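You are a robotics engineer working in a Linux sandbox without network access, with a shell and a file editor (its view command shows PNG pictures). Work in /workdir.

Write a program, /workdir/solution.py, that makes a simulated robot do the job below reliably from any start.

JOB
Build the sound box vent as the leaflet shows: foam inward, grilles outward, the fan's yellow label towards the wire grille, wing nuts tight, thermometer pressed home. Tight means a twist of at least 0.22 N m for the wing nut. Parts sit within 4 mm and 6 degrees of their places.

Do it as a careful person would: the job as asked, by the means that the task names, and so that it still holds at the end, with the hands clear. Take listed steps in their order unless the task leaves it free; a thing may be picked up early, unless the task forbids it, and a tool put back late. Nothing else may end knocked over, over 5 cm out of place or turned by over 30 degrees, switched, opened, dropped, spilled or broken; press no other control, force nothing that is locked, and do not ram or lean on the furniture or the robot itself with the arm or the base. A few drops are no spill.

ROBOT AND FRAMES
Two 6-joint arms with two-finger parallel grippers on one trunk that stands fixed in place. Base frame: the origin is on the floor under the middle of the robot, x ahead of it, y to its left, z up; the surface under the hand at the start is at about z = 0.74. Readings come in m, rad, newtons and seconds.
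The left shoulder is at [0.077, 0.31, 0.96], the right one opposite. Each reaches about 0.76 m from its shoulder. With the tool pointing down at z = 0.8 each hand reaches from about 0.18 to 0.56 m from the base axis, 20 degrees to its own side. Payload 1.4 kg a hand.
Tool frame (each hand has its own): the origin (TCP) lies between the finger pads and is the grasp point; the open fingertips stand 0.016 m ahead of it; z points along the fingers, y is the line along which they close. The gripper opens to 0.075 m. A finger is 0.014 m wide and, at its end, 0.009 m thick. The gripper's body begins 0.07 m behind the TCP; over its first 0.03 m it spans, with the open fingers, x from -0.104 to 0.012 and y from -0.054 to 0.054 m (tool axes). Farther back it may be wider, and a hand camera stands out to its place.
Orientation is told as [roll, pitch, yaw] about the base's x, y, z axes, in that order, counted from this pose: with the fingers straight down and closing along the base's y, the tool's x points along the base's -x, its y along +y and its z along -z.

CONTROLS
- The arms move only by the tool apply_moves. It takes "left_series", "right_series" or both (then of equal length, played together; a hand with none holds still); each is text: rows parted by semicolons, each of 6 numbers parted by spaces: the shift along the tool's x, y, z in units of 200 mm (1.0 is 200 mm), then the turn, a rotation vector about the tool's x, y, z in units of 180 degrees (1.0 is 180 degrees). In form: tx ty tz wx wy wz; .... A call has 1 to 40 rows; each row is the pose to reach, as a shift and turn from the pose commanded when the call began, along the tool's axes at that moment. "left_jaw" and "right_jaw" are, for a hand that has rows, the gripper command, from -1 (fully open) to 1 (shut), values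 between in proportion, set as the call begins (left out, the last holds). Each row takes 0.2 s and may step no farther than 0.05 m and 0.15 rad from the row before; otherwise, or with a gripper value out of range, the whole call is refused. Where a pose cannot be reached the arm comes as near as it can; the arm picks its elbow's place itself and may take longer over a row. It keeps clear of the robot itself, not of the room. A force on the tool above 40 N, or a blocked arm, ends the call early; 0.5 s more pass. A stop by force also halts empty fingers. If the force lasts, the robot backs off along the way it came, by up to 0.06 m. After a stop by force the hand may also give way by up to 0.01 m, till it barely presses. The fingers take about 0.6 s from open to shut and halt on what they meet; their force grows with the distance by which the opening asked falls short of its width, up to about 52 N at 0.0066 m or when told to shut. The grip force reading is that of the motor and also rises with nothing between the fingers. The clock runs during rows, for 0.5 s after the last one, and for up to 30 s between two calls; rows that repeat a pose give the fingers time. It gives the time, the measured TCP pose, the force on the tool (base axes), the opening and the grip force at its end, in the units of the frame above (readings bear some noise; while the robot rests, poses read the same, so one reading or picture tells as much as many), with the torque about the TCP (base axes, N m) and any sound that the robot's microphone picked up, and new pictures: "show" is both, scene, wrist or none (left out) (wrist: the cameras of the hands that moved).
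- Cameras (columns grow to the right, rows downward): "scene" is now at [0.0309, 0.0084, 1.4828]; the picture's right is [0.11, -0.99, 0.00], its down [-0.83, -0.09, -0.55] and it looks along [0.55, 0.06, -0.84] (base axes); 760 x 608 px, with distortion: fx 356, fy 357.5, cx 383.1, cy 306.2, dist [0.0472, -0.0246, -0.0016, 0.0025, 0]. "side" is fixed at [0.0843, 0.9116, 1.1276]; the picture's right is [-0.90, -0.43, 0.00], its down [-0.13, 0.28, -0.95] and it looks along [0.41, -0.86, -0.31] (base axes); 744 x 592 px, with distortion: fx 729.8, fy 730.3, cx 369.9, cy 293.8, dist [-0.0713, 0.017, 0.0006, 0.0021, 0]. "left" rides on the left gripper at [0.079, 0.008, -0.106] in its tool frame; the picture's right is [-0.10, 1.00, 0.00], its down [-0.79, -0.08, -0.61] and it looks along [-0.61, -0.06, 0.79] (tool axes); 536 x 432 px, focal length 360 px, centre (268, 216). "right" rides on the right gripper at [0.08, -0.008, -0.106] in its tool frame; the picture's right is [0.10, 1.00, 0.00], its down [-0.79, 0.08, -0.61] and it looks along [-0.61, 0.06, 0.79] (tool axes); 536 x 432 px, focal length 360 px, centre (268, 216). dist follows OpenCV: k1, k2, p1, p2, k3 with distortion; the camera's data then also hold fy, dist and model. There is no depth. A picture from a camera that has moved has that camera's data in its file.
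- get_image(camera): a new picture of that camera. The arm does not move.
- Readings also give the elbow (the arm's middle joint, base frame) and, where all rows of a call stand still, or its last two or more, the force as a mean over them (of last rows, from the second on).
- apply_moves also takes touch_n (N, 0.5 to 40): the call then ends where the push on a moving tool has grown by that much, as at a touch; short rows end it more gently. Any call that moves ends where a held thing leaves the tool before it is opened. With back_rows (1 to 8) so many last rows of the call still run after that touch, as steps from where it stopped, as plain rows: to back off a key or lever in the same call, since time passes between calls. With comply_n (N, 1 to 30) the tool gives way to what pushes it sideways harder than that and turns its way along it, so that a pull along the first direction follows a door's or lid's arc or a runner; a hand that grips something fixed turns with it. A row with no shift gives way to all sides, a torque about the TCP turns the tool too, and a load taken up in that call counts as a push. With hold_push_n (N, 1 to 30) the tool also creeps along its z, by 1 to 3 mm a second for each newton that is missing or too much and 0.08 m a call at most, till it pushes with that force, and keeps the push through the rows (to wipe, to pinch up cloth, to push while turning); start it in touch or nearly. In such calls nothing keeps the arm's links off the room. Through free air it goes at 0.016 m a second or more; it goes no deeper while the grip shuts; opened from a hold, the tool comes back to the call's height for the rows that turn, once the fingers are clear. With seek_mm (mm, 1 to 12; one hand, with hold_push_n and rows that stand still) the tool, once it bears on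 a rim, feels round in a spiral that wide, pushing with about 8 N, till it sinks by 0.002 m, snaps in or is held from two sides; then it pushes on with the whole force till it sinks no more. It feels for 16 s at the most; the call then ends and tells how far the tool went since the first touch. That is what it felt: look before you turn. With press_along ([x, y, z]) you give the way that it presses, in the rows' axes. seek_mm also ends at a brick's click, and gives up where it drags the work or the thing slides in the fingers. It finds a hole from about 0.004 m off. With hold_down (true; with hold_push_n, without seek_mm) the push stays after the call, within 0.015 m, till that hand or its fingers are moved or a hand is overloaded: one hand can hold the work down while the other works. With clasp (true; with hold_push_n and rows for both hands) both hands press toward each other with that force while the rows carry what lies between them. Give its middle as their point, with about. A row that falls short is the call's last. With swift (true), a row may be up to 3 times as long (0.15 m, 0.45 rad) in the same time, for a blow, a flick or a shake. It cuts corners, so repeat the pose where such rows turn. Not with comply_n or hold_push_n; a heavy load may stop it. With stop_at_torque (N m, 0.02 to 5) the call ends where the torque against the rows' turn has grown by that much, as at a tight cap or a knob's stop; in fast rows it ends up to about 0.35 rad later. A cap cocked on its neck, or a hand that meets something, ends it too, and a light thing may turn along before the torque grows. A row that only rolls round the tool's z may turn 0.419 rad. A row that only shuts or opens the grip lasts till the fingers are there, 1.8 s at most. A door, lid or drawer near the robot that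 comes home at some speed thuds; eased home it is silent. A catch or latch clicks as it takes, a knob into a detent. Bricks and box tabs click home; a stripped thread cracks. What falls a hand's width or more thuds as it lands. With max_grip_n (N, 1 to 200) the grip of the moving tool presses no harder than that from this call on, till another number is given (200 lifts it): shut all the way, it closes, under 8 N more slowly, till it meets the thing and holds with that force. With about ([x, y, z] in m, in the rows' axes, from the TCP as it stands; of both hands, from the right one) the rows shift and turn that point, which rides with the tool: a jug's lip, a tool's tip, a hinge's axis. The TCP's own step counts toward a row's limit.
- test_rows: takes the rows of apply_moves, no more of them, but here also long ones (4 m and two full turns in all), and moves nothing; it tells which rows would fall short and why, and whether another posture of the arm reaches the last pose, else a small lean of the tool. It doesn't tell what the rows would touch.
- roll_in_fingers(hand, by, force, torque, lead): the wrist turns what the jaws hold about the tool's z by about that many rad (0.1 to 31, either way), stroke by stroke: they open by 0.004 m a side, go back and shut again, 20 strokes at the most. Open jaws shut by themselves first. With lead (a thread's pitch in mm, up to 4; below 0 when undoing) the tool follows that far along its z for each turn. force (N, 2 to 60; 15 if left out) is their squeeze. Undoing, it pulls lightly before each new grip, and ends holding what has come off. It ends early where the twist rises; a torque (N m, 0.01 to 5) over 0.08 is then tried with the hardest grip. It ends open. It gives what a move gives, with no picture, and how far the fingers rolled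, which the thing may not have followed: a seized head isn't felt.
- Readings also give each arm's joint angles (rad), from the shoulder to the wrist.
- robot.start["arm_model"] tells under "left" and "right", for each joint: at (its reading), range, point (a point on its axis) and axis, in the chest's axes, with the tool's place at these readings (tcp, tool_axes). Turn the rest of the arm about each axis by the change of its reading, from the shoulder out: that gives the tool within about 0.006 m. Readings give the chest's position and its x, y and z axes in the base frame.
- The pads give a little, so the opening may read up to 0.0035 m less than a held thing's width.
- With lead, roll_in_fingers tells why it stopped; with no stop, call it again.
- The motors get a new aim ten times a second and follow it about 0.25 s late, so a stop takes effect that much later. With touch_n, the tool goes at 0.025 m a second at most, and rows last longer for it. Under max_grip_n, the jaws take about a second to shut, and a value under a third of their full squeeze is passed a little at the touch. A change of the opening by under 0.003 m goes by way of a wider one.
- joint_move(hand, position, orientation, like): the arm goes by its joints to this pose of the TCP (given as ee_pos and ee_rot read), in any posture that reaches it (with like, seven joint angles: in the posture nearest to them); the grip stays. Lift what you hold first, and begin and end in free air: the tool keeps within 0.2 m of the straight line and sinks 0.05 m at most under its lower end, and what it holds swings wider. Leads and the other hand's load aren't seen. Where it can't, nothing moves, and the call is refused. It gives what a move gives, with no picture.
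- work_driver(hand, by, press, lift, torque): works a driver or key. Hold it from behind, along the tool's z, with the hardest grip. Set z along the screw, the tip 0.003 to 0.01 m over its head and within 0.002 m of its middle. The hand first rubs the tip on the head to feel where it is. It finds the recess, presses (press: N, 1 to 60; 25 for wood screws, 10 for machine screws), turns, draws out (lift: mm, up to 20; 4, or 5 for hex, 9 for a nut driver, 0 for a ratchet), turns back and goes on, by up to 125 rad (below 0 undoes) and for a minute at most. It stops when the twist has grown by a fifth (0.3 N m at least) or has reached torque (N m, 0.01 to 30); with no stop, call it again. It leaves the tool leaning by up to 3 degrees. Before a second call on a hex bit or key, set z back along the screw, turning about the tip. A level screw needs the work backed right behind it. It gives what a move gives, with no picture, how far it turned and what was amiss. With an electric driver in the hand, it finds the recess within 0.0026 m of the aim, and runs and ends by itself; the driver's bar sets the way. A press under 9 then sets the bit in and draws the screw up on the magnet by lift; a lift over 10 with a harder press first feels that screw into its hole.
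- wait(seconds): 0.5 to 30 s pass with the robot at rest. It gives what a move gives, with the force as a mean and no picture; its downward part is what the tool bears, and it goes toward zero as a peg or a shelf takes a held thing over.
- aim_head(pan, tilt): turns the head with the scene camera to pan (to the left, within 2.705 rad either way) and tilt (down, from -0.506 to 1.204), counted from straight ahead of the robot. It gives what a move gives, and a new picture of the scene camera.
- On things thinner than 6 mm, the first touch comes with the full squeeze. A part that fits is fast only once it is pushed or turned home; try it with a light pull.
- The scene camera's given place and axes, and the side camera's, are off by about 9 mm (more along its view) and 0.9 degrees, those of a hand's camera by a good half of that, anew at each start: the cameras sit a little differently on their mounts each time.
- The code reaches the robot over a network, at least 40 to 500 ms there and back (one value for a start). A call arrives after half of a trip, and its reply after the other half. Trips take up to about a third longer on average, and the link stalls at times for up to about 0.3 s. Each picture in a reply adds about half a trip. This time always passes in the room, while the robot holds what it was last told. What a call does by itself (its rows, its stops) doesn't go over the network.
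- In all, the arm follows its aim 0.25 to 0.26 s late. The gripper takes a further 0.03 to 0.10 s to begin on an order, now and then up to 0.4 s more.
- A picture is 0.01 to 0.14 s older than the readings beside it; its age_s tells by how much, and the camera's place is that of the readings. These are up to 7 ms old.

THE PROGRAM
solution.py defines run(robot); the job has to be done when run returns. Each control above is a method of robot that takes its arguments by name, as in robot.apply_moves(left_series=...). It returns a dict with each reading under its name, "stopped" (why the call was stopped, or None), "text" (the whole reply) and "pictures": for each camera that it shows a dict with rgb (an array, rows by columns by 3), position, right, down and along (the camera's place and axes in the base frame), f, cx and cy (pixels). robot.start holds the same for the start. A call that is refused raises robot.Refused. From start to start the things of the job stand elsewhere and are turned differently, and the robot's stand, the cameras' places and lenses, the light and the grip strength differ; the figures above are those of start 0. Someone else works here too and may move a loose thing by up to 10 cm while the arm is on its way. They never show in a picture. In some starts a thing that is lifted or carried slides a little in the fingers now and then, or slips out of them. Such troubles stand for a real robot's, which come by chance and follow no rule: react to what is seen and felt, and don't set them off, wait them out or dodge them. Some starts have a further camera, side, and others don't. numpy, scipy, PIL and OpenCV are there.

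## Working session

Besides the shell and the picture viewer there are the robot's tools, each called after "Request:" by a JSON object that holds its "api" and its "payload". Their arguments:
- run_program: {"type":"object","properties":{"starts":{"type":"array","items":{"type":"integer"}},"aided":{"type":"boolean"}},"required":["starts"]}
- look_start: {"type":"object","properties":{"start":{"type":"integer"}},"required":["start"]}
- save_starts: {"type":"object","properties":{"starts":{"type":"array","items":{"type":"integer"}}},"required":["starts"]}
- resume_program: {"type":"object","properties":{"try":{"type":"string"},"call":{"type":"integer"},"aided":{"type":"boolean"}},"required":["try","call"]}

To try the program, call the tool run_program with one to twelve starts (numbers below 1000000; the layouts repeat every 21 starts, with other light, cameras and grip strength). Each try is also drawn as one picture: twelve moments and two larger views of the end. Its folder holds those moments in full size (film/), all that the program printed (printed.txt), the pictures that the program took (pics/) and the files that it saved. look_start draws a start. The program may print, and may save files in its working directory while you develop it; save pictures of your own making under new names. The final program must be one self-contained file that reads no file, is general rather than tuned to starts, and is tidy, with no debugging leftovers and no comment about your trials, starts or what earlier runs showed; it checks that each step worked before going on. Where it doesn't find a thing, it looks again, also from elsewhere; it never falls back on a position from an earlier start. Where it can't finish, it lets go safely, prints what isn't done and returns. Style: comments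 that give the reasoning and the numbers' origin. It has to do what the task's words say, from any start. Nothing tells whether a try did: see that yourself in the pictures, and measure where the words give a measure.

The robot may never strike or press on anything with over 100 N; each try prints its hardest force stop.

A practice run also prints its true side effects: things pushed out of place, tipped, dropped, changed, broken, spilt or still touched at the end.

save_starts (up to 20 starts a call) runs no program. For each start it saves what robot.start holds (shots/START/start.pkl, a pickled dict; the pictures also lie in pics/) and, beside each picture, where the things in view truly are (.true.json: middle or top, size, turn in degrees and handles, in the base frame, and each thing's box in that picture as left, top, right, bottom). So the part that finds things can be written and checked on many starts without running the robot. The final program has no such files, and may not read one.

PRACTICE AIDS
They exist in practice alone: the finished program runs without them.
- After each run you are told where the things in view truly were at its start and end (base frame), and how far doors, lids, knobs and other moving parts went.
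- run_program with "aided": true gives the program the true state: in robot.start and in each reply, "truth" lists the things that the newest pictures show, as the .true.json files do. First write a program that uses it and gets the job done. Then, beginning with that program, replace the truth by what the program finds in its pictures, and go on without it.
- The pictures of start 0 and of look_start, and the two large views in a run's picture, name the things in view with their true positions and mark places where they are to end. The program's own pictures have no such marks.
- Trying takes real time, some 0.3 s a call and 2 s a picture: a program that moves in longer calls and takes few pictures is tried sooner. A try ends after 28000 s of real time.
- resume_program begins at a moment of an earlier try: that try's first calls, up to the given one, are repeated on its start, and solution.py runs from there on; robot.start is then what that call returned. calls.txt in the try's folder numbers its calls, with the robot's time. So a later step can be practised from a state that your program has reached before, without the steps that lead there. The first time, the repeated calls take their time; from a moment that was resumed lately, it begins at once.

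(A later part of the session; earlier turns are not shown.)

```bash
cd /workdir; sed -n 1,340p dev/k6.py
```

```text
# ---------------------------------------------------------------------------------------------
# Looking, picking and putting.

# The middle of what a hand's camera sees below its fingertips, as a direction in the tool's axes.
GAZE = np.array([-0.41, 0, 0.91])
# How a thing may sit in the fingers, in the tool's axes: the pads fix all but a slide and a turn on them.
SLIDE = np.array([1 * MM, 0.15 * MM, 1 * MM, 0.3 * DEG, 1.5 * DEG, 0.3 * DEG])
# Half the length of the part of a panel that goes into its slot.
HALF_TAB = dict(baffle=0.018, filter=0.018, louvre=0.018, grille=0.018, fan=0.04, wall=0.06)
TRIES = 7


def park_pose(hand):
    return tool_pose([0.25, 0.48 * SIDE[hand], 1.02], -0.1, 0.5 * SIDE[hand])


class Hands:
    def __init__(self, robot):
        self.rig = Rig(robot)
        self.room, self.world, self.arms = Room(self.rig), self.rig.world, self.rig.arms
        self.troubles, self.pinning = 0, None

    def other(self, arm):
        return next(a for a in self.arms.values() if a is not arm)

    def drive(self, arm, goal):
        arm.follow(arm.route(goal, self.room.obstacles([arm.held], self.other(arm))), jaw=arm.jaw)

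    def park(self, arm):
        goal = ik(arm.name, park_pose(arm.name))[0]
        if np.abs(arm.q - goal).max() > 0.1 and arm is not self.pinning:
            self.drive(arm, goal)

    def travel(self, arm, T):
        self.park(self.other(arm))
        goal, room = arm.solve(T)
        if room < -0.03:
            raise Trouble("out of reach")
        self.drive(arm, goal)

    def view(self, arm, point, distance, along=-Z, variety=0.0):
        """Bring an empty hand's camera about that far from a point, looking as nearly as it can along a direction."""
        other, random, count = self.other(arm), self.world.random, 2000
        if not other.held:
            self.park(other)
        far = distance * np.where(np.arange(count) % 3, random.uniform(0.7, 1.3, count), random.uniform(1.3, 2.2, count))
        R = tool_pose(np.zeros(3), random.uniform(-45, 25, count) * DEG, random.uniform(-180, 180, count) * DEG)[:, :3, :3]
        eye = point - R @ GAZE * far[:, None]
        q, room = arm.solve(pose(eye - R @ arm.camera.read[:3, 3], R))
        cost = 2 * np.abs(far / distance - 1) - 2 * R @ GAZE @ unit(along) + 0.3 * np.linalg.norm((q - arm.q) * LEVER, axis=1)
        cost += 0.1 * np.abs(q[:, 5]) + variety * random.normal(size=count)
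        ok = np.flatnonzero(room > 0.05)
        ok = ok[np.argsort(cost[ok])][:400]
        own = arm.links + arm.fingers + [arm.hand, arm.camera]
        for k in ok[clearance(arm.boxes(q[ok], OPENING), self.room.obstacles(arm=other)) > 0.03]:
            if self.world.cast(eye[k], (point - eye[k])[None], own)[0][0] > 1 - 0.05 / far[k]:
                arm.jaw = OPENING
                return self.drive(arm, q[k])
        raise Trouble("no view")

    def glance(self, arm, without=None):
        """Take a picture with a hand's camera, and correct the belief by its fingers and the things at rest."""
        picture = self.rig.picture(arm.name)
        fingers = fit(self.world, picture, arm.fingers, 0.1, tries=12)
        T = arm.pose  # DEV
        things, saved = self.room.at_rest([without, arm.held, self.other(arm).held]), self.world.save()
        picture.share = fit(self.world, picture, things, 0.33, tries=150)
        if picture.share < 0.5:
            # The hand may be farther off than reckoned; a wider search counts only if it finds clearly more.
            first, least = self.world.save(), max(picture.share + 0.04, 0.38)
            self.world.restore(saved)
            arm.hand.loosen(2 * PLAY)
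            share = fit(self.world, picture, things, least, tries=200)
            say("   loosened after", picture.share, share)
            if share > least:
                picture.share = share
            else:
                self.world.restore(first)
        say("   glance", arm.name, fingers, picture.share, gap(T, arm.pose)[:3] * 1e3, gap(T, arm.pose)[3:] / DEG)
        snap(self, picture)  # DEV
        return picture

    def confirm(self, picture, thing, node, sigma, level=False):
        """Match one thing anew, allowing its node that much change, or else four times as much. True if it is there."""
        saved, before, results, mirrors = self.world.save(), thing.pose, [], CHROME in thing.shape.material
        for scale in (1, 4):
            node.loosen(scale * sigma, level)
            share = fit(self.world, picture, [thing], tries=32 * scale)
            _, seen, suited = likeness(picture, thing.shape, thing.pose[None], backdrop(self.world, picture, thing, thing.pose[None]))
            say("   confirm", thing.name, scale, share, seen[0], suited[0], gap(before, thing.pose)[:3] * 1e3, gap(before, thing.pose)[3:] / DEG)
            snap(self, picture, thing)  # DEV
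            if share > 0.55 and suited[0] > 0.75:
                return True
            if share > 0.3 and suited[0] > 0.65 - 0.25 * (mirrors or share > 0.55):
                results.append((share + suited[0] - 0.02 * scale, self.world.save()))
            self.world.restore(saved)
        if results:
            self.world.restore(max(results, key=lambda result: result[0])[1])
        return bool(results)

    def sight(self, arm, thing):
        """Check that a thing is where it is believed to be."""
        picture = self.glance(arm, thing if thing.name not in ("floor", "lid") else None)
        sigma = spread(1, 0.3, 0.5, 1) if thing.parent else spread(3, 0.3, 0.3, 3)
        if not self.confirm(picture, thing, thing, sigma, True):
            raise Trouble(f"the {thing.name} is not where it was")

    def sight_held(self, arm, eye):
        """Measure, with the camera of the hand `eye`, how the held thing sits in the fingers."""
        picture, thing = self.glance(eye), arm.held
        if thing.name == "thermometer" and not arm.measured:
            # The pads do not square a disc: it may sit some 20 degrees off any way.
            sigma, T = spread(2, 2, 9, 9), thing.pose
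            guesses = T @ pose(thing.shape.centre + 0.015 * Z) @ nudge(self.world.random.normal(size=(3000, 6)) * sigma * [1, 1, 1, 1.3, 1.3, 0])
            merit = hunt(self.world, picture, thing, guesses @ pose(-thing.shape.centre - 0.015 * Z), sigma / 2, 6)
            say("   in hand", merit, *self.world.note, gap(T, thing.pose)[:3] * 1e3, gap(T, thing.pose)[3:] / DEG)
            arm.grasp.put(arm.hand, np.eye(4), spread(1.5, 1.5, 3, 3))
            thing.hang(arm.grasp, np.zeros(6))
            arm.measured = True
        if not self.confirm(picture, thing, arm.grasp, SLIDE):
            raise Trouble(f"the {thing.name} does not show in the fingers")
        return picture

    def roomiest(self, arm, thing, width, tool):
        """The opening that leaves the fingers most room, towards the thing and towards its neighbours."""
        if thing.name == "floor":
            return width + 0.009  # One finger goes into a slot.
        openings = np.minimum(width + np.array([0.01, 0.014, 0.019, 0.025]), OPENING)
        around = self.room.obstacles([thing])
        room = np.min([clearance(arm.boxes(arm.solve(up(np.full(4, h)) @ tool)[0], openings), around) for h in (0.008, 0.02)], 0)
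        return openings[np.argmax(np.minimum(room + 0.004, (openings - width) / 2) - 0.01 * openings)]

    def take(self, arm, thing, grip, force=200):
        """Come down on a thing and close the fingers on it."""
        def aim(height):
            return up(height) @ skewed(thing, thing.pose @ grip.pose, grip.skew)

        height = rise(thing, thing.pose, aim(0))[0]
        arm.jaw = self.roomiest(arm, thing, opening_for(grip.width, grip.skew) - 0.014, aim(0))
        self.travel(arm, aim(height))
        before = thing.pose
        self.sight(arm, thing)
        if np.linalg.norm(gap(before, thing.pose)[:3]) > 0.006:
            arm.glide(aim(height))
            self.sight(arm, thing)
        arm.home_in(aim(height - 0.008), 0.002, tries=2)
        arm.glide(aim(0.002))
        if np.linalg.norm(gap(arm.pose, aim(0))[:3]) > 0.011:
            raise Trouble(f"the hand is held up on its way to the {thing.name}")
        arm.home_in(aim(0), 0.0015, tries=2)
        if grip.skew:
            thing.put(None, aim(0) @ inv(grip.pose), np.zeros(6))
        self.close(arm, thing, grip, force)

    def close(self, arm, thing, grip, force=200):
        d = gap(grip.pose, inv(thing.pose) @ arm.pose)
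        arm.set_jaw(0, max_grip_n=force)
        say("   width", arm.width, grip.width, "grip off", d[:3] * 1e3, d[3:] / DEG)
        # A disc on a panel's face, 3 mm thick, may or may not be between the pads; a handle stays aslant till it is lifted.
        if not -0.0055 < arm.width - grip.width < 0.003 + 0.02 * abs(grip.skew):
            raise Trouble(f"the fingers did not get the {thing.name}")
        # The pads square the thing up and centre it; its slide and turn on them stay as they were.
        self.touched(thing.parent)
        arm.grasp.put(arm.hand, np.eye(4), SLIDE + abs(grip.skew) * np.array([0.005, 0.002, 0.005, 0.15, 0.15, 0.15]))
        thing.put(arm.grasp, inv(grip.pose @ nudge(d * [1, 0, 1, 0, 1, 0])), np.zeros(6))
        arm.held, arm.held_width, arm.measured = thing, min(arm.width, grip.width), False

    def touched(self, thing):
        """The board under a thing that was handled may have shifted a little."""
        if thing and thing.line[-1].name in BOARDS:
            thing.line[-1].loosen(spread(1, 0, 0, 0.3), True)

    def pick(self, arm, thing, grip):
        board = thing.parent
        self.take(arm, thing, grip)
        start = arm.pose
        arm.lift(hover(thing.shape, thing.pose, self.room.obstacles([thing])))
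        if board and thing.name in SEATS:
            if (risen := arm.pose[2, 3] - start[2, 3]) < 0.015:
                arm.lift(0.022 - risen)
            say("   lifted", (arm.pose[2, 3] - start[2, 3]) * 1e3, arm.force)
            # A tab that is cocked in its slot takes the board up with it. Free, a wall reads up to 4.5 N, the others 3 N.
            if -arm.force[2] > 4.6 + 1.5 * (thing.name == "wall") + 0.5 * self.troubles:
                arm.glide(start, step=0.005, touching=True)
                self.let_go(arm, board, SEATED)
                board.loosen(spread(4, 0, 0, 2), True)
                raise Trouble(f"the {thing.name} jams in its slot")

    def let_go(self, arm, parent, sigma):
        thing = arm.held
        arm.relax()
        arm.set_jaw(self.roomiest(arm, thing, arm.width, arm.pose))
        thing.hang(parent, sigma)
        self.touched(parent)
        arm.held = None
        arm.lift(rise(thing, thing.pose, arm.pose)[0])

    def lower(self, arm, seat, eye=None):
        """Carry the held thing over a seat and bring it home there; `eye` is the hand that watches."""
        thing, half = arm.held, HALF_TAB.get(arm.held.name, 0) * bool(seat.depth)
        # A tab goes in by one corner, the other 4.5 mm higher: then only its thickness has to meet the slot.
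        side, cock, grip = 1, 0.00225 / (half or np.inf), inv(thing.pose) @ arm.pose
        if half:
            # It is the corner nearer to the fingers, and after trouble the other one, unless the joints' ends say otherwise.
            room = arm.solve(up(np.array([[0], [0.1]])) @ seat.pose @ pose(R=turn(1, np.array([cock, -cock]))) @ grip)[1].min(0)
            side = (1, -1)[np.argmax(np.minimum(room, 0.05) + (0.1 * grip[0, 3] + 1e-4) * (-1) ** self.troubles * np.array([1, -1]))]
        foot = thing.shape.corners[:, 2].min() * Z + side * half * X

        def tool(height, x=-0.003 * bool(half), y=0.0, lean=1):
            """The tool's pose for the foot at that height. Beside neighbours the top also leans 3 degrees away from them."""
            R = turn(1, side * lean * cock) @ turn(0, -np.sign(seat.aside) * lean * 3 * DEG)
            return up(height) @ seat.pose @ pose(foot + [side * x, y, 0], R) @ pose(-foot) @ inv(thing.pose) @ arm.pose

        def miss(T):
            """How far the thing's foot is from where it would be with the tool at T."""
            return carry(thing.pose, foot) - carry(T @ inv(arm.pose) @ thing.pose, foot)

        def above():
            return (carry(thing.pose, foot) - carry(seat.pose, foot))[2]

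        def press(*poses):
            arm.glide(*poses, step=0.003, touching=True)
            say("   down", above() * 1e3, gap(seat.pose, thing.pose)[:3] * 1e3, gap(seat.pose, thing.pose)[3:] / DEG, arm.force)

        def look(hand):
            if self.sight_held(arm, hand).share < 0.3 and seat.depth and hand is (eye or arm):
                raise Trouble("the place does not show")

        height = hover(thing.shape, seat.pose, self.room.obstacles([thing]))
        way = [(h, seat.aside) for h in np.arange(height, seat.depth + 0.02, -0.03)]
        between_studs = thing.name == "wall" and seat.aside
        if between_studs:
            way = [(height, 0.002), (0.102, 0.002), (0.035, seat.aside)]
        self.travel(arm, tool(height, y=way[0][1] if way else 0, lean=0))
        look(arm)
        if eye:
            arm.glide(tool(height))
            self.view(eye, carry(seat.pose, foot) + [0, 0.13 * SIDE[eye.name] * (thing.name == "lid"), seat.depth], 0.27, [0, -SIDE[eye.name], -0.8])
            look(eye)
        for h, aside in way:
            if between_studs and h < 0.1:
                # The other panels stand 1.6 mm inside a wall and the studs 8 mm outside: once it is past
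                # the studs' tops, it slides down along them, which also squares it.
                arm.glide(tool(0.102, y=-0.012, lean=0), tool(0.065, y=-0.012, lean=0), learn=False)
                h, aside = (h, aside) if above() < 0.074 else (0.065, -0.012)
            arm.home_in(tool(h, y=aside, lean=0), 0.002, carry(inv(arm.pose) @ thing.pose, foot), 1)
            if above() > h + 0.008:
                raise Trouble(f"the {thing.name} is held up on its way down")
            arm.home_in(tool(h, y=aside, lean=0), 0.003, carry(inv(arm.pose) @ thing.pose, foot), 1)
        if not seat.depth:
            arm.home_in(tool(0.007), 0.002, carry(inv(arm.pose) @ thing.pose, foot), 2)
            # Down till the thing stays behind, which shows that it stands.
            for height in (-0.004, -0.008, -0.012, -0.016):
                press(tool(height))
                if above() > height + 0.003:
                    break
            return
        for attempt in range(4 if half else 7):
            # What the cameras tell is off by up to a millimetre, so later tries are strewn about it.
            x, y = self.world.random.normal(size=2) * 0.0007 * (attempt > 1) - [0.003 * bool(half), 0]
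            arm.glide(tool(seat.depth + 0.008, x, y))
            if attempt % 2 or not attempt and height > seat.depth + 0.02:
                look(eye or arm)
            # The joints keep their aim best once they all run downwards, so the aim is checked just above the rim.
            for again in range(3):
                if again:
                    arm.glide(tool(seat.depth + 0.008, x, y))
                arm.glide(T := tool(seat.depth + 0.003, x, y))
                say("   aim", miss(T) * 1e3, gap(T, arm.pose)[3:] / DEG)
                if np.linalg.norm(miss(T)[:2]) + 0.16 * abs(gap(T, arm.pose)[5]) * (thing.name == "lid") < 0.0009 + 0.0008 * bool(half):
                    break
            low = seat.depth - 0.0055 - 0.001 * attempt * bool(half)
            press(tool(low, x, y))
            if half:
                # The wrist gives about 2 mm for each newton, so against friction a sweep of 9 mm moves the corner
                # by some 3 mm. It drops in, slides to the slot's end, and the rest of the tab follows.
                if above() > seat.depth - 0.0045:
                    press(*[tool(low, y=sweep) for sweep in (0.009, -0.009, 0)])
                # A joint that turns back may lift the hand by 5 mm, so the aim first goes well below where the corner is.
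                low = min(low, above()) - 0.007 - 0.001 * attempt
                press(tool(low), tool(low, 0.013), tool(min(low, -0.003), 0.011, lean=0))
                press(tool(-0.004, 0, lean=0))
            else:
                if above() > seat.depth - 0.003 - 0.001 * arm.laden:
                    # It bears on the rim, and is trailed round in a widening spiral.
                    press(*[tool(low, *(0.002 + a / 110000) * heading(a)[:2]) for a in range(0, 541, 60)], tool(low, x, y))
                # Down by steps of 14 mm (10 N at the most) while it follows: a lid may be on at one end only, and tilt.
                limit = seat.depth - 0.003
                while 0.001 < above() < limit:
                    limit = above() - 0.007
                    press(up(-min(above() + 0.004, 0.014)) @ arm.pose)
            self.touched(seat.parent)
            if above() < 0.0038 + 0.0015 * bool(half):
                return
            arm.relax()
            arm.lift(seat.depth + 0.006 - above(), learn=False)
        raise Trouble(f"the {thing.name} does not go home")

    def put(self, arm, seat):
        """Put the held thing in its seat, let go, and see that it is there."""
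        thing = arm.held
        self.lower(arm, seat, self.other(arm) if thing.name in ("lid", "thermometer") and seat.depth else None)
        self.let_go(arm, seat.parent, SEATED)
        if seat.depth:
            thing.put(seat.parent, seat.T, spread(1, 2, 1, 1))
        else:
            thing.put(None, pose([*thing.pose[:2, 3], seat.pose[2, 3]], seat.pose[:3, :3]), np.zeros(6))
            thing.loosen(spread(2, 0.3, 0.3, 4), True)
        self.sight(arm, thing)
        say("   lies", gap(seat.pose, thing.pose)[:3] * 1e3, gap(seat.pose, thing.pose)[3:] / DEG)
        tell(self, thing)  # DEV
        if seat.depth:
            if not sits(thing, seat.pose, spread(4, 3.5 + 20 * (thing.name == "thermometer"), 6, 6)):
                raise Trouble(f"the {thing.name} does not sit right")
            thing.put(seat.parent, seat.T, SEATED)
        thing.sure = True

    def hand_over(self, giver, taker, grip, air):
        thing = giver.held
        self.travel(giver, air @ inv(thing.pose) @ giver.pose)
        self.sight_held(giver, giver)
        taker.jaw = opening_for(grip.width)
        self.drive(taker, taker.solve(thing.pose @ grip.pose @ up(-0.06))[0])
        for back in (0.03, 0.015):
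            picture = self.glance(taker)
            share = fit(self.world, picture, giver.fingers + [thing], 0.3, tries=150)
            say("   met", share)
            snap(self, picture, thing)  # DEV
            if share < 0.3:
                raise Trouble("the hands do not find each other")
            taker.home_in(thing.pose @ grip.pose @ up(-back), 0.002, tries=2)
        taker.home_in(thing.pose @ grip.pose, 0.0012, tries=3)
        self.close(taker, thing, grip)
        giver.held = None
        giver.set_jaw(opening_for(giver.width))
        giver.glide(giver.pose @ up(-0.05))

    def overview(self):
```

```bash
cd /workdir; sed -n 340,680p dev/k6.py
```

```text
    def overview(self):
        for arm in self.arms.values():
            self.park(arm)
        return self.rig.picture("scene")

    def examine(self, thing, point, seats, attempt):
        """Look for a thing near a point from close by. A fair match has to show again in a second view."""
        earlier = thing.pose if thing.parent else None
        for look in range(3):
            arm = self.arms["left" if point[1] > 0 else "right"]
            # A standing panel is seen aslant, so that its face shows.
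            face = thing.pose[:3, 1] * (thing.name in SEATS and abs(thing.pose[2, 1]) < 0.3)
            along = face * np.sign(face @ (point - arm_root(arm.name))) - Z
            self.view(arm, point, min(0.19 + thing.shape.radius, 0.32) + 0.05 * (attempt > 0 and not look), along, 0.15 * bool(attempt + look))
            picture, saved = self.glance(arm, thing), self.world.save()
            merit = self.room.find(picture, thing, point, seats, askew=attempt > 0)
            snap(self, picture, thing)  # DEV
            # Paper and worn paint have the dial's colours, but show under a third of its edges.
            edges = thing.share if merit and thing.name == "thermometer" else 1
            if merit < 0.4 or edges < 0.33:
                self.world.restore(saved)
                return False
            point = middle(thing)
            plain = picture.inside(picture.project(point), 30) and self.room.read_marks(picture, thing)
            if plain and (merit > 1.5 and edges > 0.45 or earlier is not None and sits(thing, earlier, spread(8, 6, 15, 15))):
                tell(self, thing)  # DEV
                return True
            earlier = thing.pose
        return False

    def locate(self, thing, seats=()):
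        """Find a thing anew: where it was last; else where the head thinks it sees it; else all over the table."""
        last, tried = middle(thing), []
        last[2] = max(last[2], TABLE_Z)
        spots = sorted((spot for spot in patch(last, 1.2, 0.2) if self.room.on_table(spot, -0.05) and spot[0] < 0.85 and abs(spot[1]) < 0.7),
                       key=lambda spot: np.linalg.norm(spot - last[:2]))
        points = [last, None, last, None, None] + [np.append(spot, TABLE_Z + 0.03) for spot in spots[1:]]
        for attempt, point in enumerate(points):
            if point is None:
                if self.room.find(self.overview(), thing, None, seats, tried) < 0.3:
                    continue
                point = middle(thing)
            with contextlib.suppress(Trouble):
                if self.examine(thing, point, seats, attempt):
                    thing.sure = True
                    return
            tried.append(point)
            thing.put(None, NOWHERE, np.zeros(6))
        thing.put(None, NOWHERE @ pose(last), np.zeros(6))
        raise Trouble(f"the {thing.name} cannot be found")

    def review(self):
        """See with the head whether someone has moved a board."""
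        picture = self.overview()
        for board in (self.room.things[kind][0] for kind in BOARDS):
            if not board.parent:
                saved, before = self.world.save(), board.pose
                merit = self.room.find(picture, board, middle(board))
                if merit < 0.8 or np.linalg.norm(middle(board) - carry(before, board.shape.centre)) < 0.015:
                    self.world.restore(saved)

    def recover(self):
        """After trouble: open a hand that has lost its load, and lift both hands clear. Returns the hand that still holds."""
        for arm in self.arms.values():
            if arm.held and arm.width < arm.held_width - 0.004:
                x, y = middle(arm.held)[:2]
                arm.held.put(None, flat_pose(x, y, self.room.ground(np.array([[x, y]]), arm.held)[0], yaw_of(arm.held.pose)), np.zeros(6))
                arm.held = None
            if not arm.held and arm.jaw == 0:
                arm.set_jaw(opening_for(max(arm.width, 0.02)))
            if arm.pose[2, 3] < 0.93:
                arm.lift(0.04, learn=False)
        return next((arm for arm in self.arms.values() if arm.held), None)

    def give_up(self):
        """Put down whatever is held, on a free spot if there is a way, and draw both hands back."""
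        with contextlib.suppress(Trouble):
            arm = self.recover()
            leg = arm and Planner(self.room, arm.held, arm).leg(self.rests(arm.held))
            if leg:
                self.put(arm, leg[2])
        for arm in self.arms.values():
            with contextlib.suppress(Trouble):
                if arm.held:
                    # Straight down until the hand stays behind, so that the thing does not fall.
                    for T in up(-np.arange(0.01, 0.3, 0.01)) @ arm.pose:
                        arm.glide(T, touching=True)
                        if arm.pose[2, 3] > T[2, 3] + 0.006:
                            break
                    self.let_go(arm, None, np.zeros(6))
            with contextlib.suppress(Trouble):
                self.park(arm)

    def bring(self, thing, goals, finish=None):
        """Bring a thing to one of the goals, whatever regrips, searches and new tries that takes."""
        holder, self.troubles = None, 0
        for _ in range(2 * TRIES):
            try:
                if not holder and not thing.sure:
                    self.locate(thing, goals)
                    for seat in goals:
                        if thing.parent is seat.parent and np.allclose(thing.T, seat.T):
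                            return seat
                planner = Planner(self.room, thing, holder, variety=min(self.troubles, 3))
                leg = planner.leg(goals, dearest=7) or (planner if holder or thing.parent else planner.widen()).leg(goals, self.rests(thing))
                if leg:
                    arm, grip, seat = leg
                    if not holder:
                        self.pick(arm, thing, grip)
                    if seat in goals:
                        (finish or self.put)(arm, seat)
                        return seat
                    self.put(arm, seat)
                    holder = None
                    continue
                meeting = planner.meeting(goals)
                if not meeting and (holder or thing.parent):
                    raise Trouble("no way to bring the " + thing.name)
                if not meeting:
                    if not self.stand_up(thing):
                        self.rake(thing)
                    continue
                giver, grip, taker, other_grip, air = meeting
                if not holder:
                    self.pick(giver, thing, grip)
                self.hand_over(giver, taker, other_grip, air)
                holder = taker
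            except Trouble as trouble:
                say("  TROUBLE", trouble, self.rig.robot.n)
                self.troubles += 1
                if self.troubles >= TRIES:
                    raise
                with contextlib.suppress(Trouble):
                    self.recover()
                    if self.troubles % 2 == 0 or "place" in str(trouble):
                        self.review()
                holder, thing.sure = next((arm for arm in self.arms.values() if arm.held), None), False
        raise Trouble(f"the {thing.name} could not be put in its place")

    def rests(self, thing):
        """Places where a thing can be put down to be gripped anew: slots, where a panel stands safest, and level free spots."""
        room, kind, around = self.room, thing.name, self.room.obstacles([thing])
        if kind == "lid":
            # Only the rack, which is empty by now, has room for it.
            rack = room.things["rack"][0]
            seats = [Seat(rack, place(x, y, yaw)) for x in (-40, 0) for y in (50, 86) for yaw in range(0, 360, 10)]
            spares = clearance(boxes([(np.array([up(0.02) @ seat.pose for seat in seats]), thing.shape)]), around)
            return [seat for seat, spare in zip(seats, spares) if spare > 0.012]
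        # The walls' slots run close by the baffles, so a panel comes down outside of them.
        seats = [Seat(board, T, TAB * MM - T[2, 3], 0.007 * np.sign(T[1, 3] * T[1, 1]) * (board.name == "floor" and abs(T[1, 3]) > 0.05))
                 for board, T in (room.slots(kind) if kind in SEATS else [])]
        spares = clearance(boxes([(np.array([up(0.018) @ seat.pose for seat in seats]).reshape(-1, 4, 4), thing.shape)]), around)
        seats = [seat for seat, spare in zip(seats, spares) if spare > 0.004]
        spots = patch(np.array([0.42, 0]), 0.7, 0.025)
        far = np.min([np.linalg.norm(spots - arm_root(hand)[:2], axis=1) for hand in SIDE], 0)
        spots, far = (v[(far < 0.56) & room.on_table(spots, 0.06)] for v in (spots, far))
        levels = room.ground(spots, thing)
        floor, rack = (room.things[board][0] for board in ("floor", "rack"))
        on_floor, on_rack = (board.shape.distance(carry(inv(board.pose), np.insert(spots, 2, board.pose[2, 3], axis=1))) < 0.01 for board in (floor, rack))
        # The closed box, which both hands reach, will do for the small parts that do not roll.
        on_floor &= kind not in ("buffer", "nut")
        ways = attitudes(kind, 0)
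        ways = ways[:2] if kind == "thermometer" else ways if kind in SEATS and thing.pose[2, 2] < 0.5 else ways[:1]
        for way in ways:
            poses = sweep([way], spots, np.arange(0, 360, 360 if kind == "buffer" else 20) * DEG).reshape(len(spots), -1, 4, 4)
            poses[..., 2, 3] += levels[:, None]
            # All that it stands on must be level for 25 mm around, and nothing may stand within 25 mm of it.
            corners = carry(way, thing.shape.corners)
            reach = np.linalg.norm(corners[corners[:, 2] < 0.005, :2], axis=1).max() + 0.025
            level = np.all([np.abs(room.ground(spots + reach * heading(a)[:2], thing) - levels) < 0.002 for a in range(0, 360, 45)], 0)
            free = clearance(boxes([(up(0.025) @ poses.reshape(-1, 4, 4), thing.shape)]), around).reshape(len(spots), -1) > 0.024
            # On the rack only a wall, standing across the slots, is sure not to sink into one.
            bridges = (kind == "wall") & (np.abs(poses[..., :3, 0] @ rack.pose[:3, 1]) > 0.25)
            free &= (level & ~on_floor)[:, None] & (bridges | ~on_rack[:, None])
            # Spots 8 cm apart are enough to choose from: the roomy ones, at an easy reach.
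            rank = 1 + free.mean(1) + 10 * clearance(boxes([(up(0.07) @ poses[:, 0], thing.shape)]), around, 0.07) - 4 * np.abs(far - 0.36)
            rank *= free.any(1)
            while rank.max() > 0:
                k = rank.argmax()
                seats += [Seat(room.table, inv(room.table.pose) @ T, cost=1.5) for T in poses[k, free[k]]]
                rank[np.linalg.norm(spots - spots[k], axis=1) < 0.08] = 0
        return seats

    def drag(self, thing, xs, ys, yaws, price, force=200):
        """Slide a board to the cheapest of these places that is free. False if there is no way."""
        start, around = thing.pose, self.room.obstacles([thing])
        around = around[0][1:], around[1][1:]
        spare = min(0.008, clearance(boxes([(start[None], thing.shape)]), around)[0] - 0.001)
        x, y, yaw = (v.ravel() for v in np.meshgrid(xs, ys, yaws))
        places = flat_pose(x, y, start[2, 3], yaw_of(start) + wrap(yaw - yaw_of(start), math.pi))
        free = np.all([clearance(boxes([(start @ nudge(part * gap(start, places)), thing.shape)]), around) > spare for part in np.linspace(0, 1, 7)], 0)
        # With its middle 45 mm from the table's edge (33 mm from the drawn-in rim), no push on a slot or stud tips it.
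        places = places[free & self.room.on_table(places[:, :3, 3], 0.033)]
        costs = price(places)
        goals = [Seat(self.room.table, inv(self.room.table.pose) @ places[k], cost=costs[k]) for k in np.argsort(costs)[:60]]
        say("  plan drag", start[:2, 3] * 1e3, spare, len(goals), [np.append(goal.pose[:2, 3] * 1e3, yaw_of(goal.pose) / DEG) for goal in goals[:1]])
        leg = goals and Planner(self.room, thing, dragging=True).leg(goals)
        if not leg:
            return False
        arm, grip, goal = leg
        self.take(arm, thing, grip, force)
        # If it slips from the fingers, it lies where it had got to, and that is looked at either way.
        with contextlib.suppress(Trouble):
            for _ in range(2):
                arm.glide(goal.pose @ inv(thing.pose) @ arm.pose, learn=False)
        self.let_go(arm, None, np.zeros(6))
        thing.put(None, flat_pose(*thing.pose[:2, 3], start[2, 3], yaw_of(thing.pose)), spread(3, 0.3, 0.05, 2))
        self.view(arm, thing.pose[:3, 3], 0.3)
        self.sight(arm, thing)
        thing.sure = True
        tell(self, thing)  # DEV
        if not sits(thing, goal.pose, spread(15, 15, 5, 6)):
            raise Trouble(f"the {thing.name} did not follow the hand")
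        return True

    def stroke(self, arm, thing, path, opening):
        """Come down beside or on a thing and move the fingers along a path, given in the thing's axes as it lies now."""
        height, arm.jaw = rise(thing, thing.pose, thing.pose @ path[0])[0], opening
        self.travel(arm, up(height) @ thing.pose @ path[0])
        self.sight(arm, thing)
        arm.home_in(up(height - 0.008) @ thing.pose @ path[0], 0.002, tries=2)
        arm.glide(thing.pose @ path[0], step=0.005, learn=False)
        arm.glide(*thing.pose @ path[1:], step=0.008, learn=False)
        say("   stroked", gap(thing.pose @ path[-1], arm.pose)[:3] * 1e3, arm.force)
        arm.relax()
        arm.lift(height, learn=False)
        thing.put(None, pose(arm.pose[:3, 3] * [1, 1, 0] - (thing.pose @ path[0])[:3, 3] * [1, 1, 0]) @ thing.pose, np.zeros(6))
        thing.sure = False

    def rake(self, thing):
        """Pull a thing that cannot be gripped where it is to a roomier place within easy reach, with the shut fingers laid over its edge."""
        random, count, options = self.world.random, 6000, []
        around, centre = self.room.obstacles([thing]), middle(thing)
        corners = carry(thing.pose, thing.shape.corners[8:16] if thing.name == "lid" else thing.shape.corners)
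        bearing, lean, over, length = random.uniform([-math.pi, 0, 0.008, 0.025], [math.pi, 70 * DEG, 0.025, 0.1], (count, 4)).T
        R = turn(2, bearing) @ turn(1, -lean) @ DOWN
        away, beneath = turn(2, bearing)[..., 0], R[..., 0]
        # The fingers' underside, some 5 mm from their middle, lies on the corner that stands out most against it.
        edge = corners[(corners @ (1e-3 * Z - beneath).T).argmax(0)]
        edge = centre * [1, 1, 0] + away * ((edge - centre) * away).sum(1)[:, None] + edge * Z
        tools = pose(edge - 0.005 * beneath + (over[:, None] - 0.0156) * R[..., 2],
                     R @ turn(0, random.uniform(-0.5, 0.5, count)) @ turn(2, random.uniform(-math.pi, math.pi, count)))
        pulls = pose(-np.linspace(0, 1, 5)[:, None, None] * away * length[:, None])
        way = np.array([clearance(boxes([(up(0.004) @ pull @ thing.pose, thing.shape)]), around) for pull in pulls])
        ends = carry(pulls[-1], centre)
        free = (way.min(0) > np.minimum(way[0], 0.002) - 0.001) & self.room.on_table(ends, 0.05)
        roomy = clearance(boxes([(up(0.02) @ pulls[-1] @ thing.pose, thing.shape)]), (around[0][1:], around[1][1:]))
        for arm in self.arms.values():
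            q, room = arm.solve(np.array([up(rise(thing, thing.pose, tools)) @ tools, *pulls[::2] @ tools]))
            awkward = np.abs(np.linalg.norm((ends - arm_root(arm.name))[:, :2], axis=1) - 0.38)
            # Fingers that reach deep and stand steep are least likely to slip over the edge.
            cost = np.where(free, strain(room.min(0)) + 30 * awkward - 40 * roomy - 100 * over * np.cos(lean) + lean, np.inf)
            ok = np.argsort(cost)[:min(800, np.isfinite(cost).sum())]
            if len(ok):
                spare = np.min([clearance(arm.boxes(joints[ok], 0.0), around, 0.02) for joints in q], 0)
                clear = (spare > 0) & (clearance(arm.boxes(q[1, ok], 0.0), boxes([(thing.pose, thing.shape)])) > -0.005)
                options += [(cost[k] + 0.002 / (s + 0.001), arm, k) for k, s in zip(ok[clear], spare[clear])]
        if not options:
            raise Trouble(f"the {thing.name} cannot be reached")
        cost, arm, k = min(options, key=lambda option: option[0])
        say("  plan rake", thing.name, arm.name, len(options), cost, centre * 1e3, pulls[-1, k, :2, 3] * 1e3, tools[k, :3, 2], over[k] * 1e3)
        self.stroke(arm, thing, inv(thing.pose) @ up(np.array([-0.002, -0.004])) @ pulls[[0, -1], k] @ tools[k], 0.002)

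    @contextlib.contextmanager
    def pinned(self, arm, board, point):
        """Meanwhile press on a board with the shut fingers, well away from a point, if the hand can reach it."""
        low, high = board.shape.corners[:8].min(0)[:2] + 0.012, board.shape.corners[:8].max(0)[:2] - 0.012
        x, y, yaw = self.world.random.uniform([*low, 0], [*high, 2 * math.pi], (600, 3)).T
        tools = board.pose @ flat_pose(x, y, 0, yaw) @ np.array([tip_pinch(Y, tilt, 0) for tilt in (-20, 0, 20)] * 200)
        q, room = arm.solve(up(np.array([[0.004], [0.03], [-0.015]])) @ tools)
        spare = clearance(arm.boxes(q[1], 0.0), self.room.obstacles(), 0.025)
        spare = np.minimum(spare, 0.012 + clearance(arm.boxes(q[0], 0.0), self.room.obstacles(), 0.025))
        far = np.linalg.norm(tools[:, :3, 3] - point, axis=1)
        cost = np.where((spare > 0.012) & (far > 0.22), strain(room.min(0)) - 100 * spare - 5 * far, np.inf)
        if np.isfinite(cost.min()):
            grip, arm.jaw = inv(board.pose) @ tools[cost.argmin()], 0.002
            say("  plan pin", arm.name, grip[:3, 3] * 1e3, cost.min())
            self.travel(arm, up(0.04) @ board.pose @ grip)
            self.glance(arm)
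            arm.home_in(up(0.015) @ board.pose @ grip, 0.003, tries=2)
            # 15 mm too deep presses with some 10 N.
            arm.glide(up(-0.015) @ board.pose @ grip, step=0.004, learn=False)
            self.pinning = arm
        try:
            yield
        finally:
            if self.pinning:
                self.pinning = None
                arm.relax()
                arm.lift(0.04, learn=False)

    def stand_up(self, thing):
        """Push a panel that lies flat against a board's side, and tilt it up there with a finger. False if there is no way."""
        centre, corners, options = middle(thing), carry(thing.pose, thing.shape.corners), []
        if thing.name not in SEATS or abs(thing.pose[2, 1]) < 0.5 or corners[:, 2].min() > TABLE_Z + 0.008:
            return False
        thick, angles = np.ptp(thing.shape.corners[:, 1]), np.linspace(-math.pi / 8, math.pi / 2, 11).clip(0)
        high = max(0.6 * thick, 0.008)
        for board, quarter in itertools.product([self.room.things[kind][0] for kind in ("tray", "rack", "floor")], range(4)):
            # In this frame the thing lies at the origin, and the board's side is `far` ahead along x.
            frame = flat_pose(*centre[:2], TABLE_Z, yaw_of(board.pose) + quarter * math.pi / 2)
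            side, own = carry(inv(frame) @ board.pose, board.shape.corners[:8]), carry(inv(frame), corners)
            far, axis = side[:, 0].min(), 2 * (abs(frame[:3, 0] @ thing.pose[:3, 2]) > abs(frame[:3, 0] @ thing.pose[:3, 0]))
            long = np.ptp(thing.shape.corners[:, axis])
            if not (0 < far < 0.2 and side[:, 1].min() < -0.015 and side[:, 1].max() > 0.015 and long < 0.1):
                continue
            around = self.room.obstacles([thing])
            slides = frame @ flat_pose(np.linspace(0, max(far - own[:, 0].max() - 0.005, 0), 8), 0, 0.004, 0) @ inv(frame) @ thing.pose
            if clearance(boxes([(slides, thing.shape)]), self.room.obstacles([thing, board])).min() < 0:
                continue
            # A pad rides on its near edge while its far edge slides into the corner. Only friction lifts it, so the
            # pad aims into it by some 22 mm (8 N), and dwells before it rises.
            radii = long - self.world.random.uniform(0.02, 0.026) * (1 - 0.4 * angles)
            arc = [[far - thick / 2 * math.sin(a) - r * math.cos(a), 0, r * math.sin(a) + high * math.cos(a)] for r, a in zip(radii, angles)]
            points = np.array([[own[:, 0].min() - 0.008, 0, high], *arc])
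            # The open hand leans so that its other finger stands over the thing.
            for arm, lean, aside, flip in itertools.product(self.arms.values(), (20, 28), range(-30, 31, 15), (1, -1)):
                T = pose(R=turn(0, aside * DEG)) @ pinch(np.zeros(3), flip * slant(lean + 90), slant(lean))
                path = frame @ pose(points - carry(T, np.array([0.002, -flip * OPENING / 2, 0.0156]))) @ T
                q, room = arm.solve(np.array([up(0.04) @ path[0], *path]))
                spare = clearance(arm.boxes(q, OPENING), (around[0][1:], around[1][1:])).min()
                if spare > 0.002 and clearance(arm.boxes(q, OPENING), around).min() > 0:
                    # The tray's side is higher than the finger, so the push itself holds the thing down there.
                    cost = strain(room.min()) + 10 * far + 0.003 / spare + abs(aside) / 20 + lean / 20 + 8 * (board.name == "tray")
                    options.append((cost, board, arm, inv(thing.pose) @ path))
        cost, *best = min(options, key=lambda option: option[0], default=[np.inf])
        if np.isfinite(cost):
            board, arm, path = best
            say("  plan stand up", thing.name, arm.name, len(options), cost, (thing.pose @ path)[[0, -1], :3, 3] * 1e3, (thing.pose @ path[0])[:3, 2])
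            with self.pinned(self.other(arm), board, centre):
                self.stroke(arm, thing, path, OPENING)
            board.loosen(spread(6, 0, 0, 2), True)
        return np.isfinite(cost)
```

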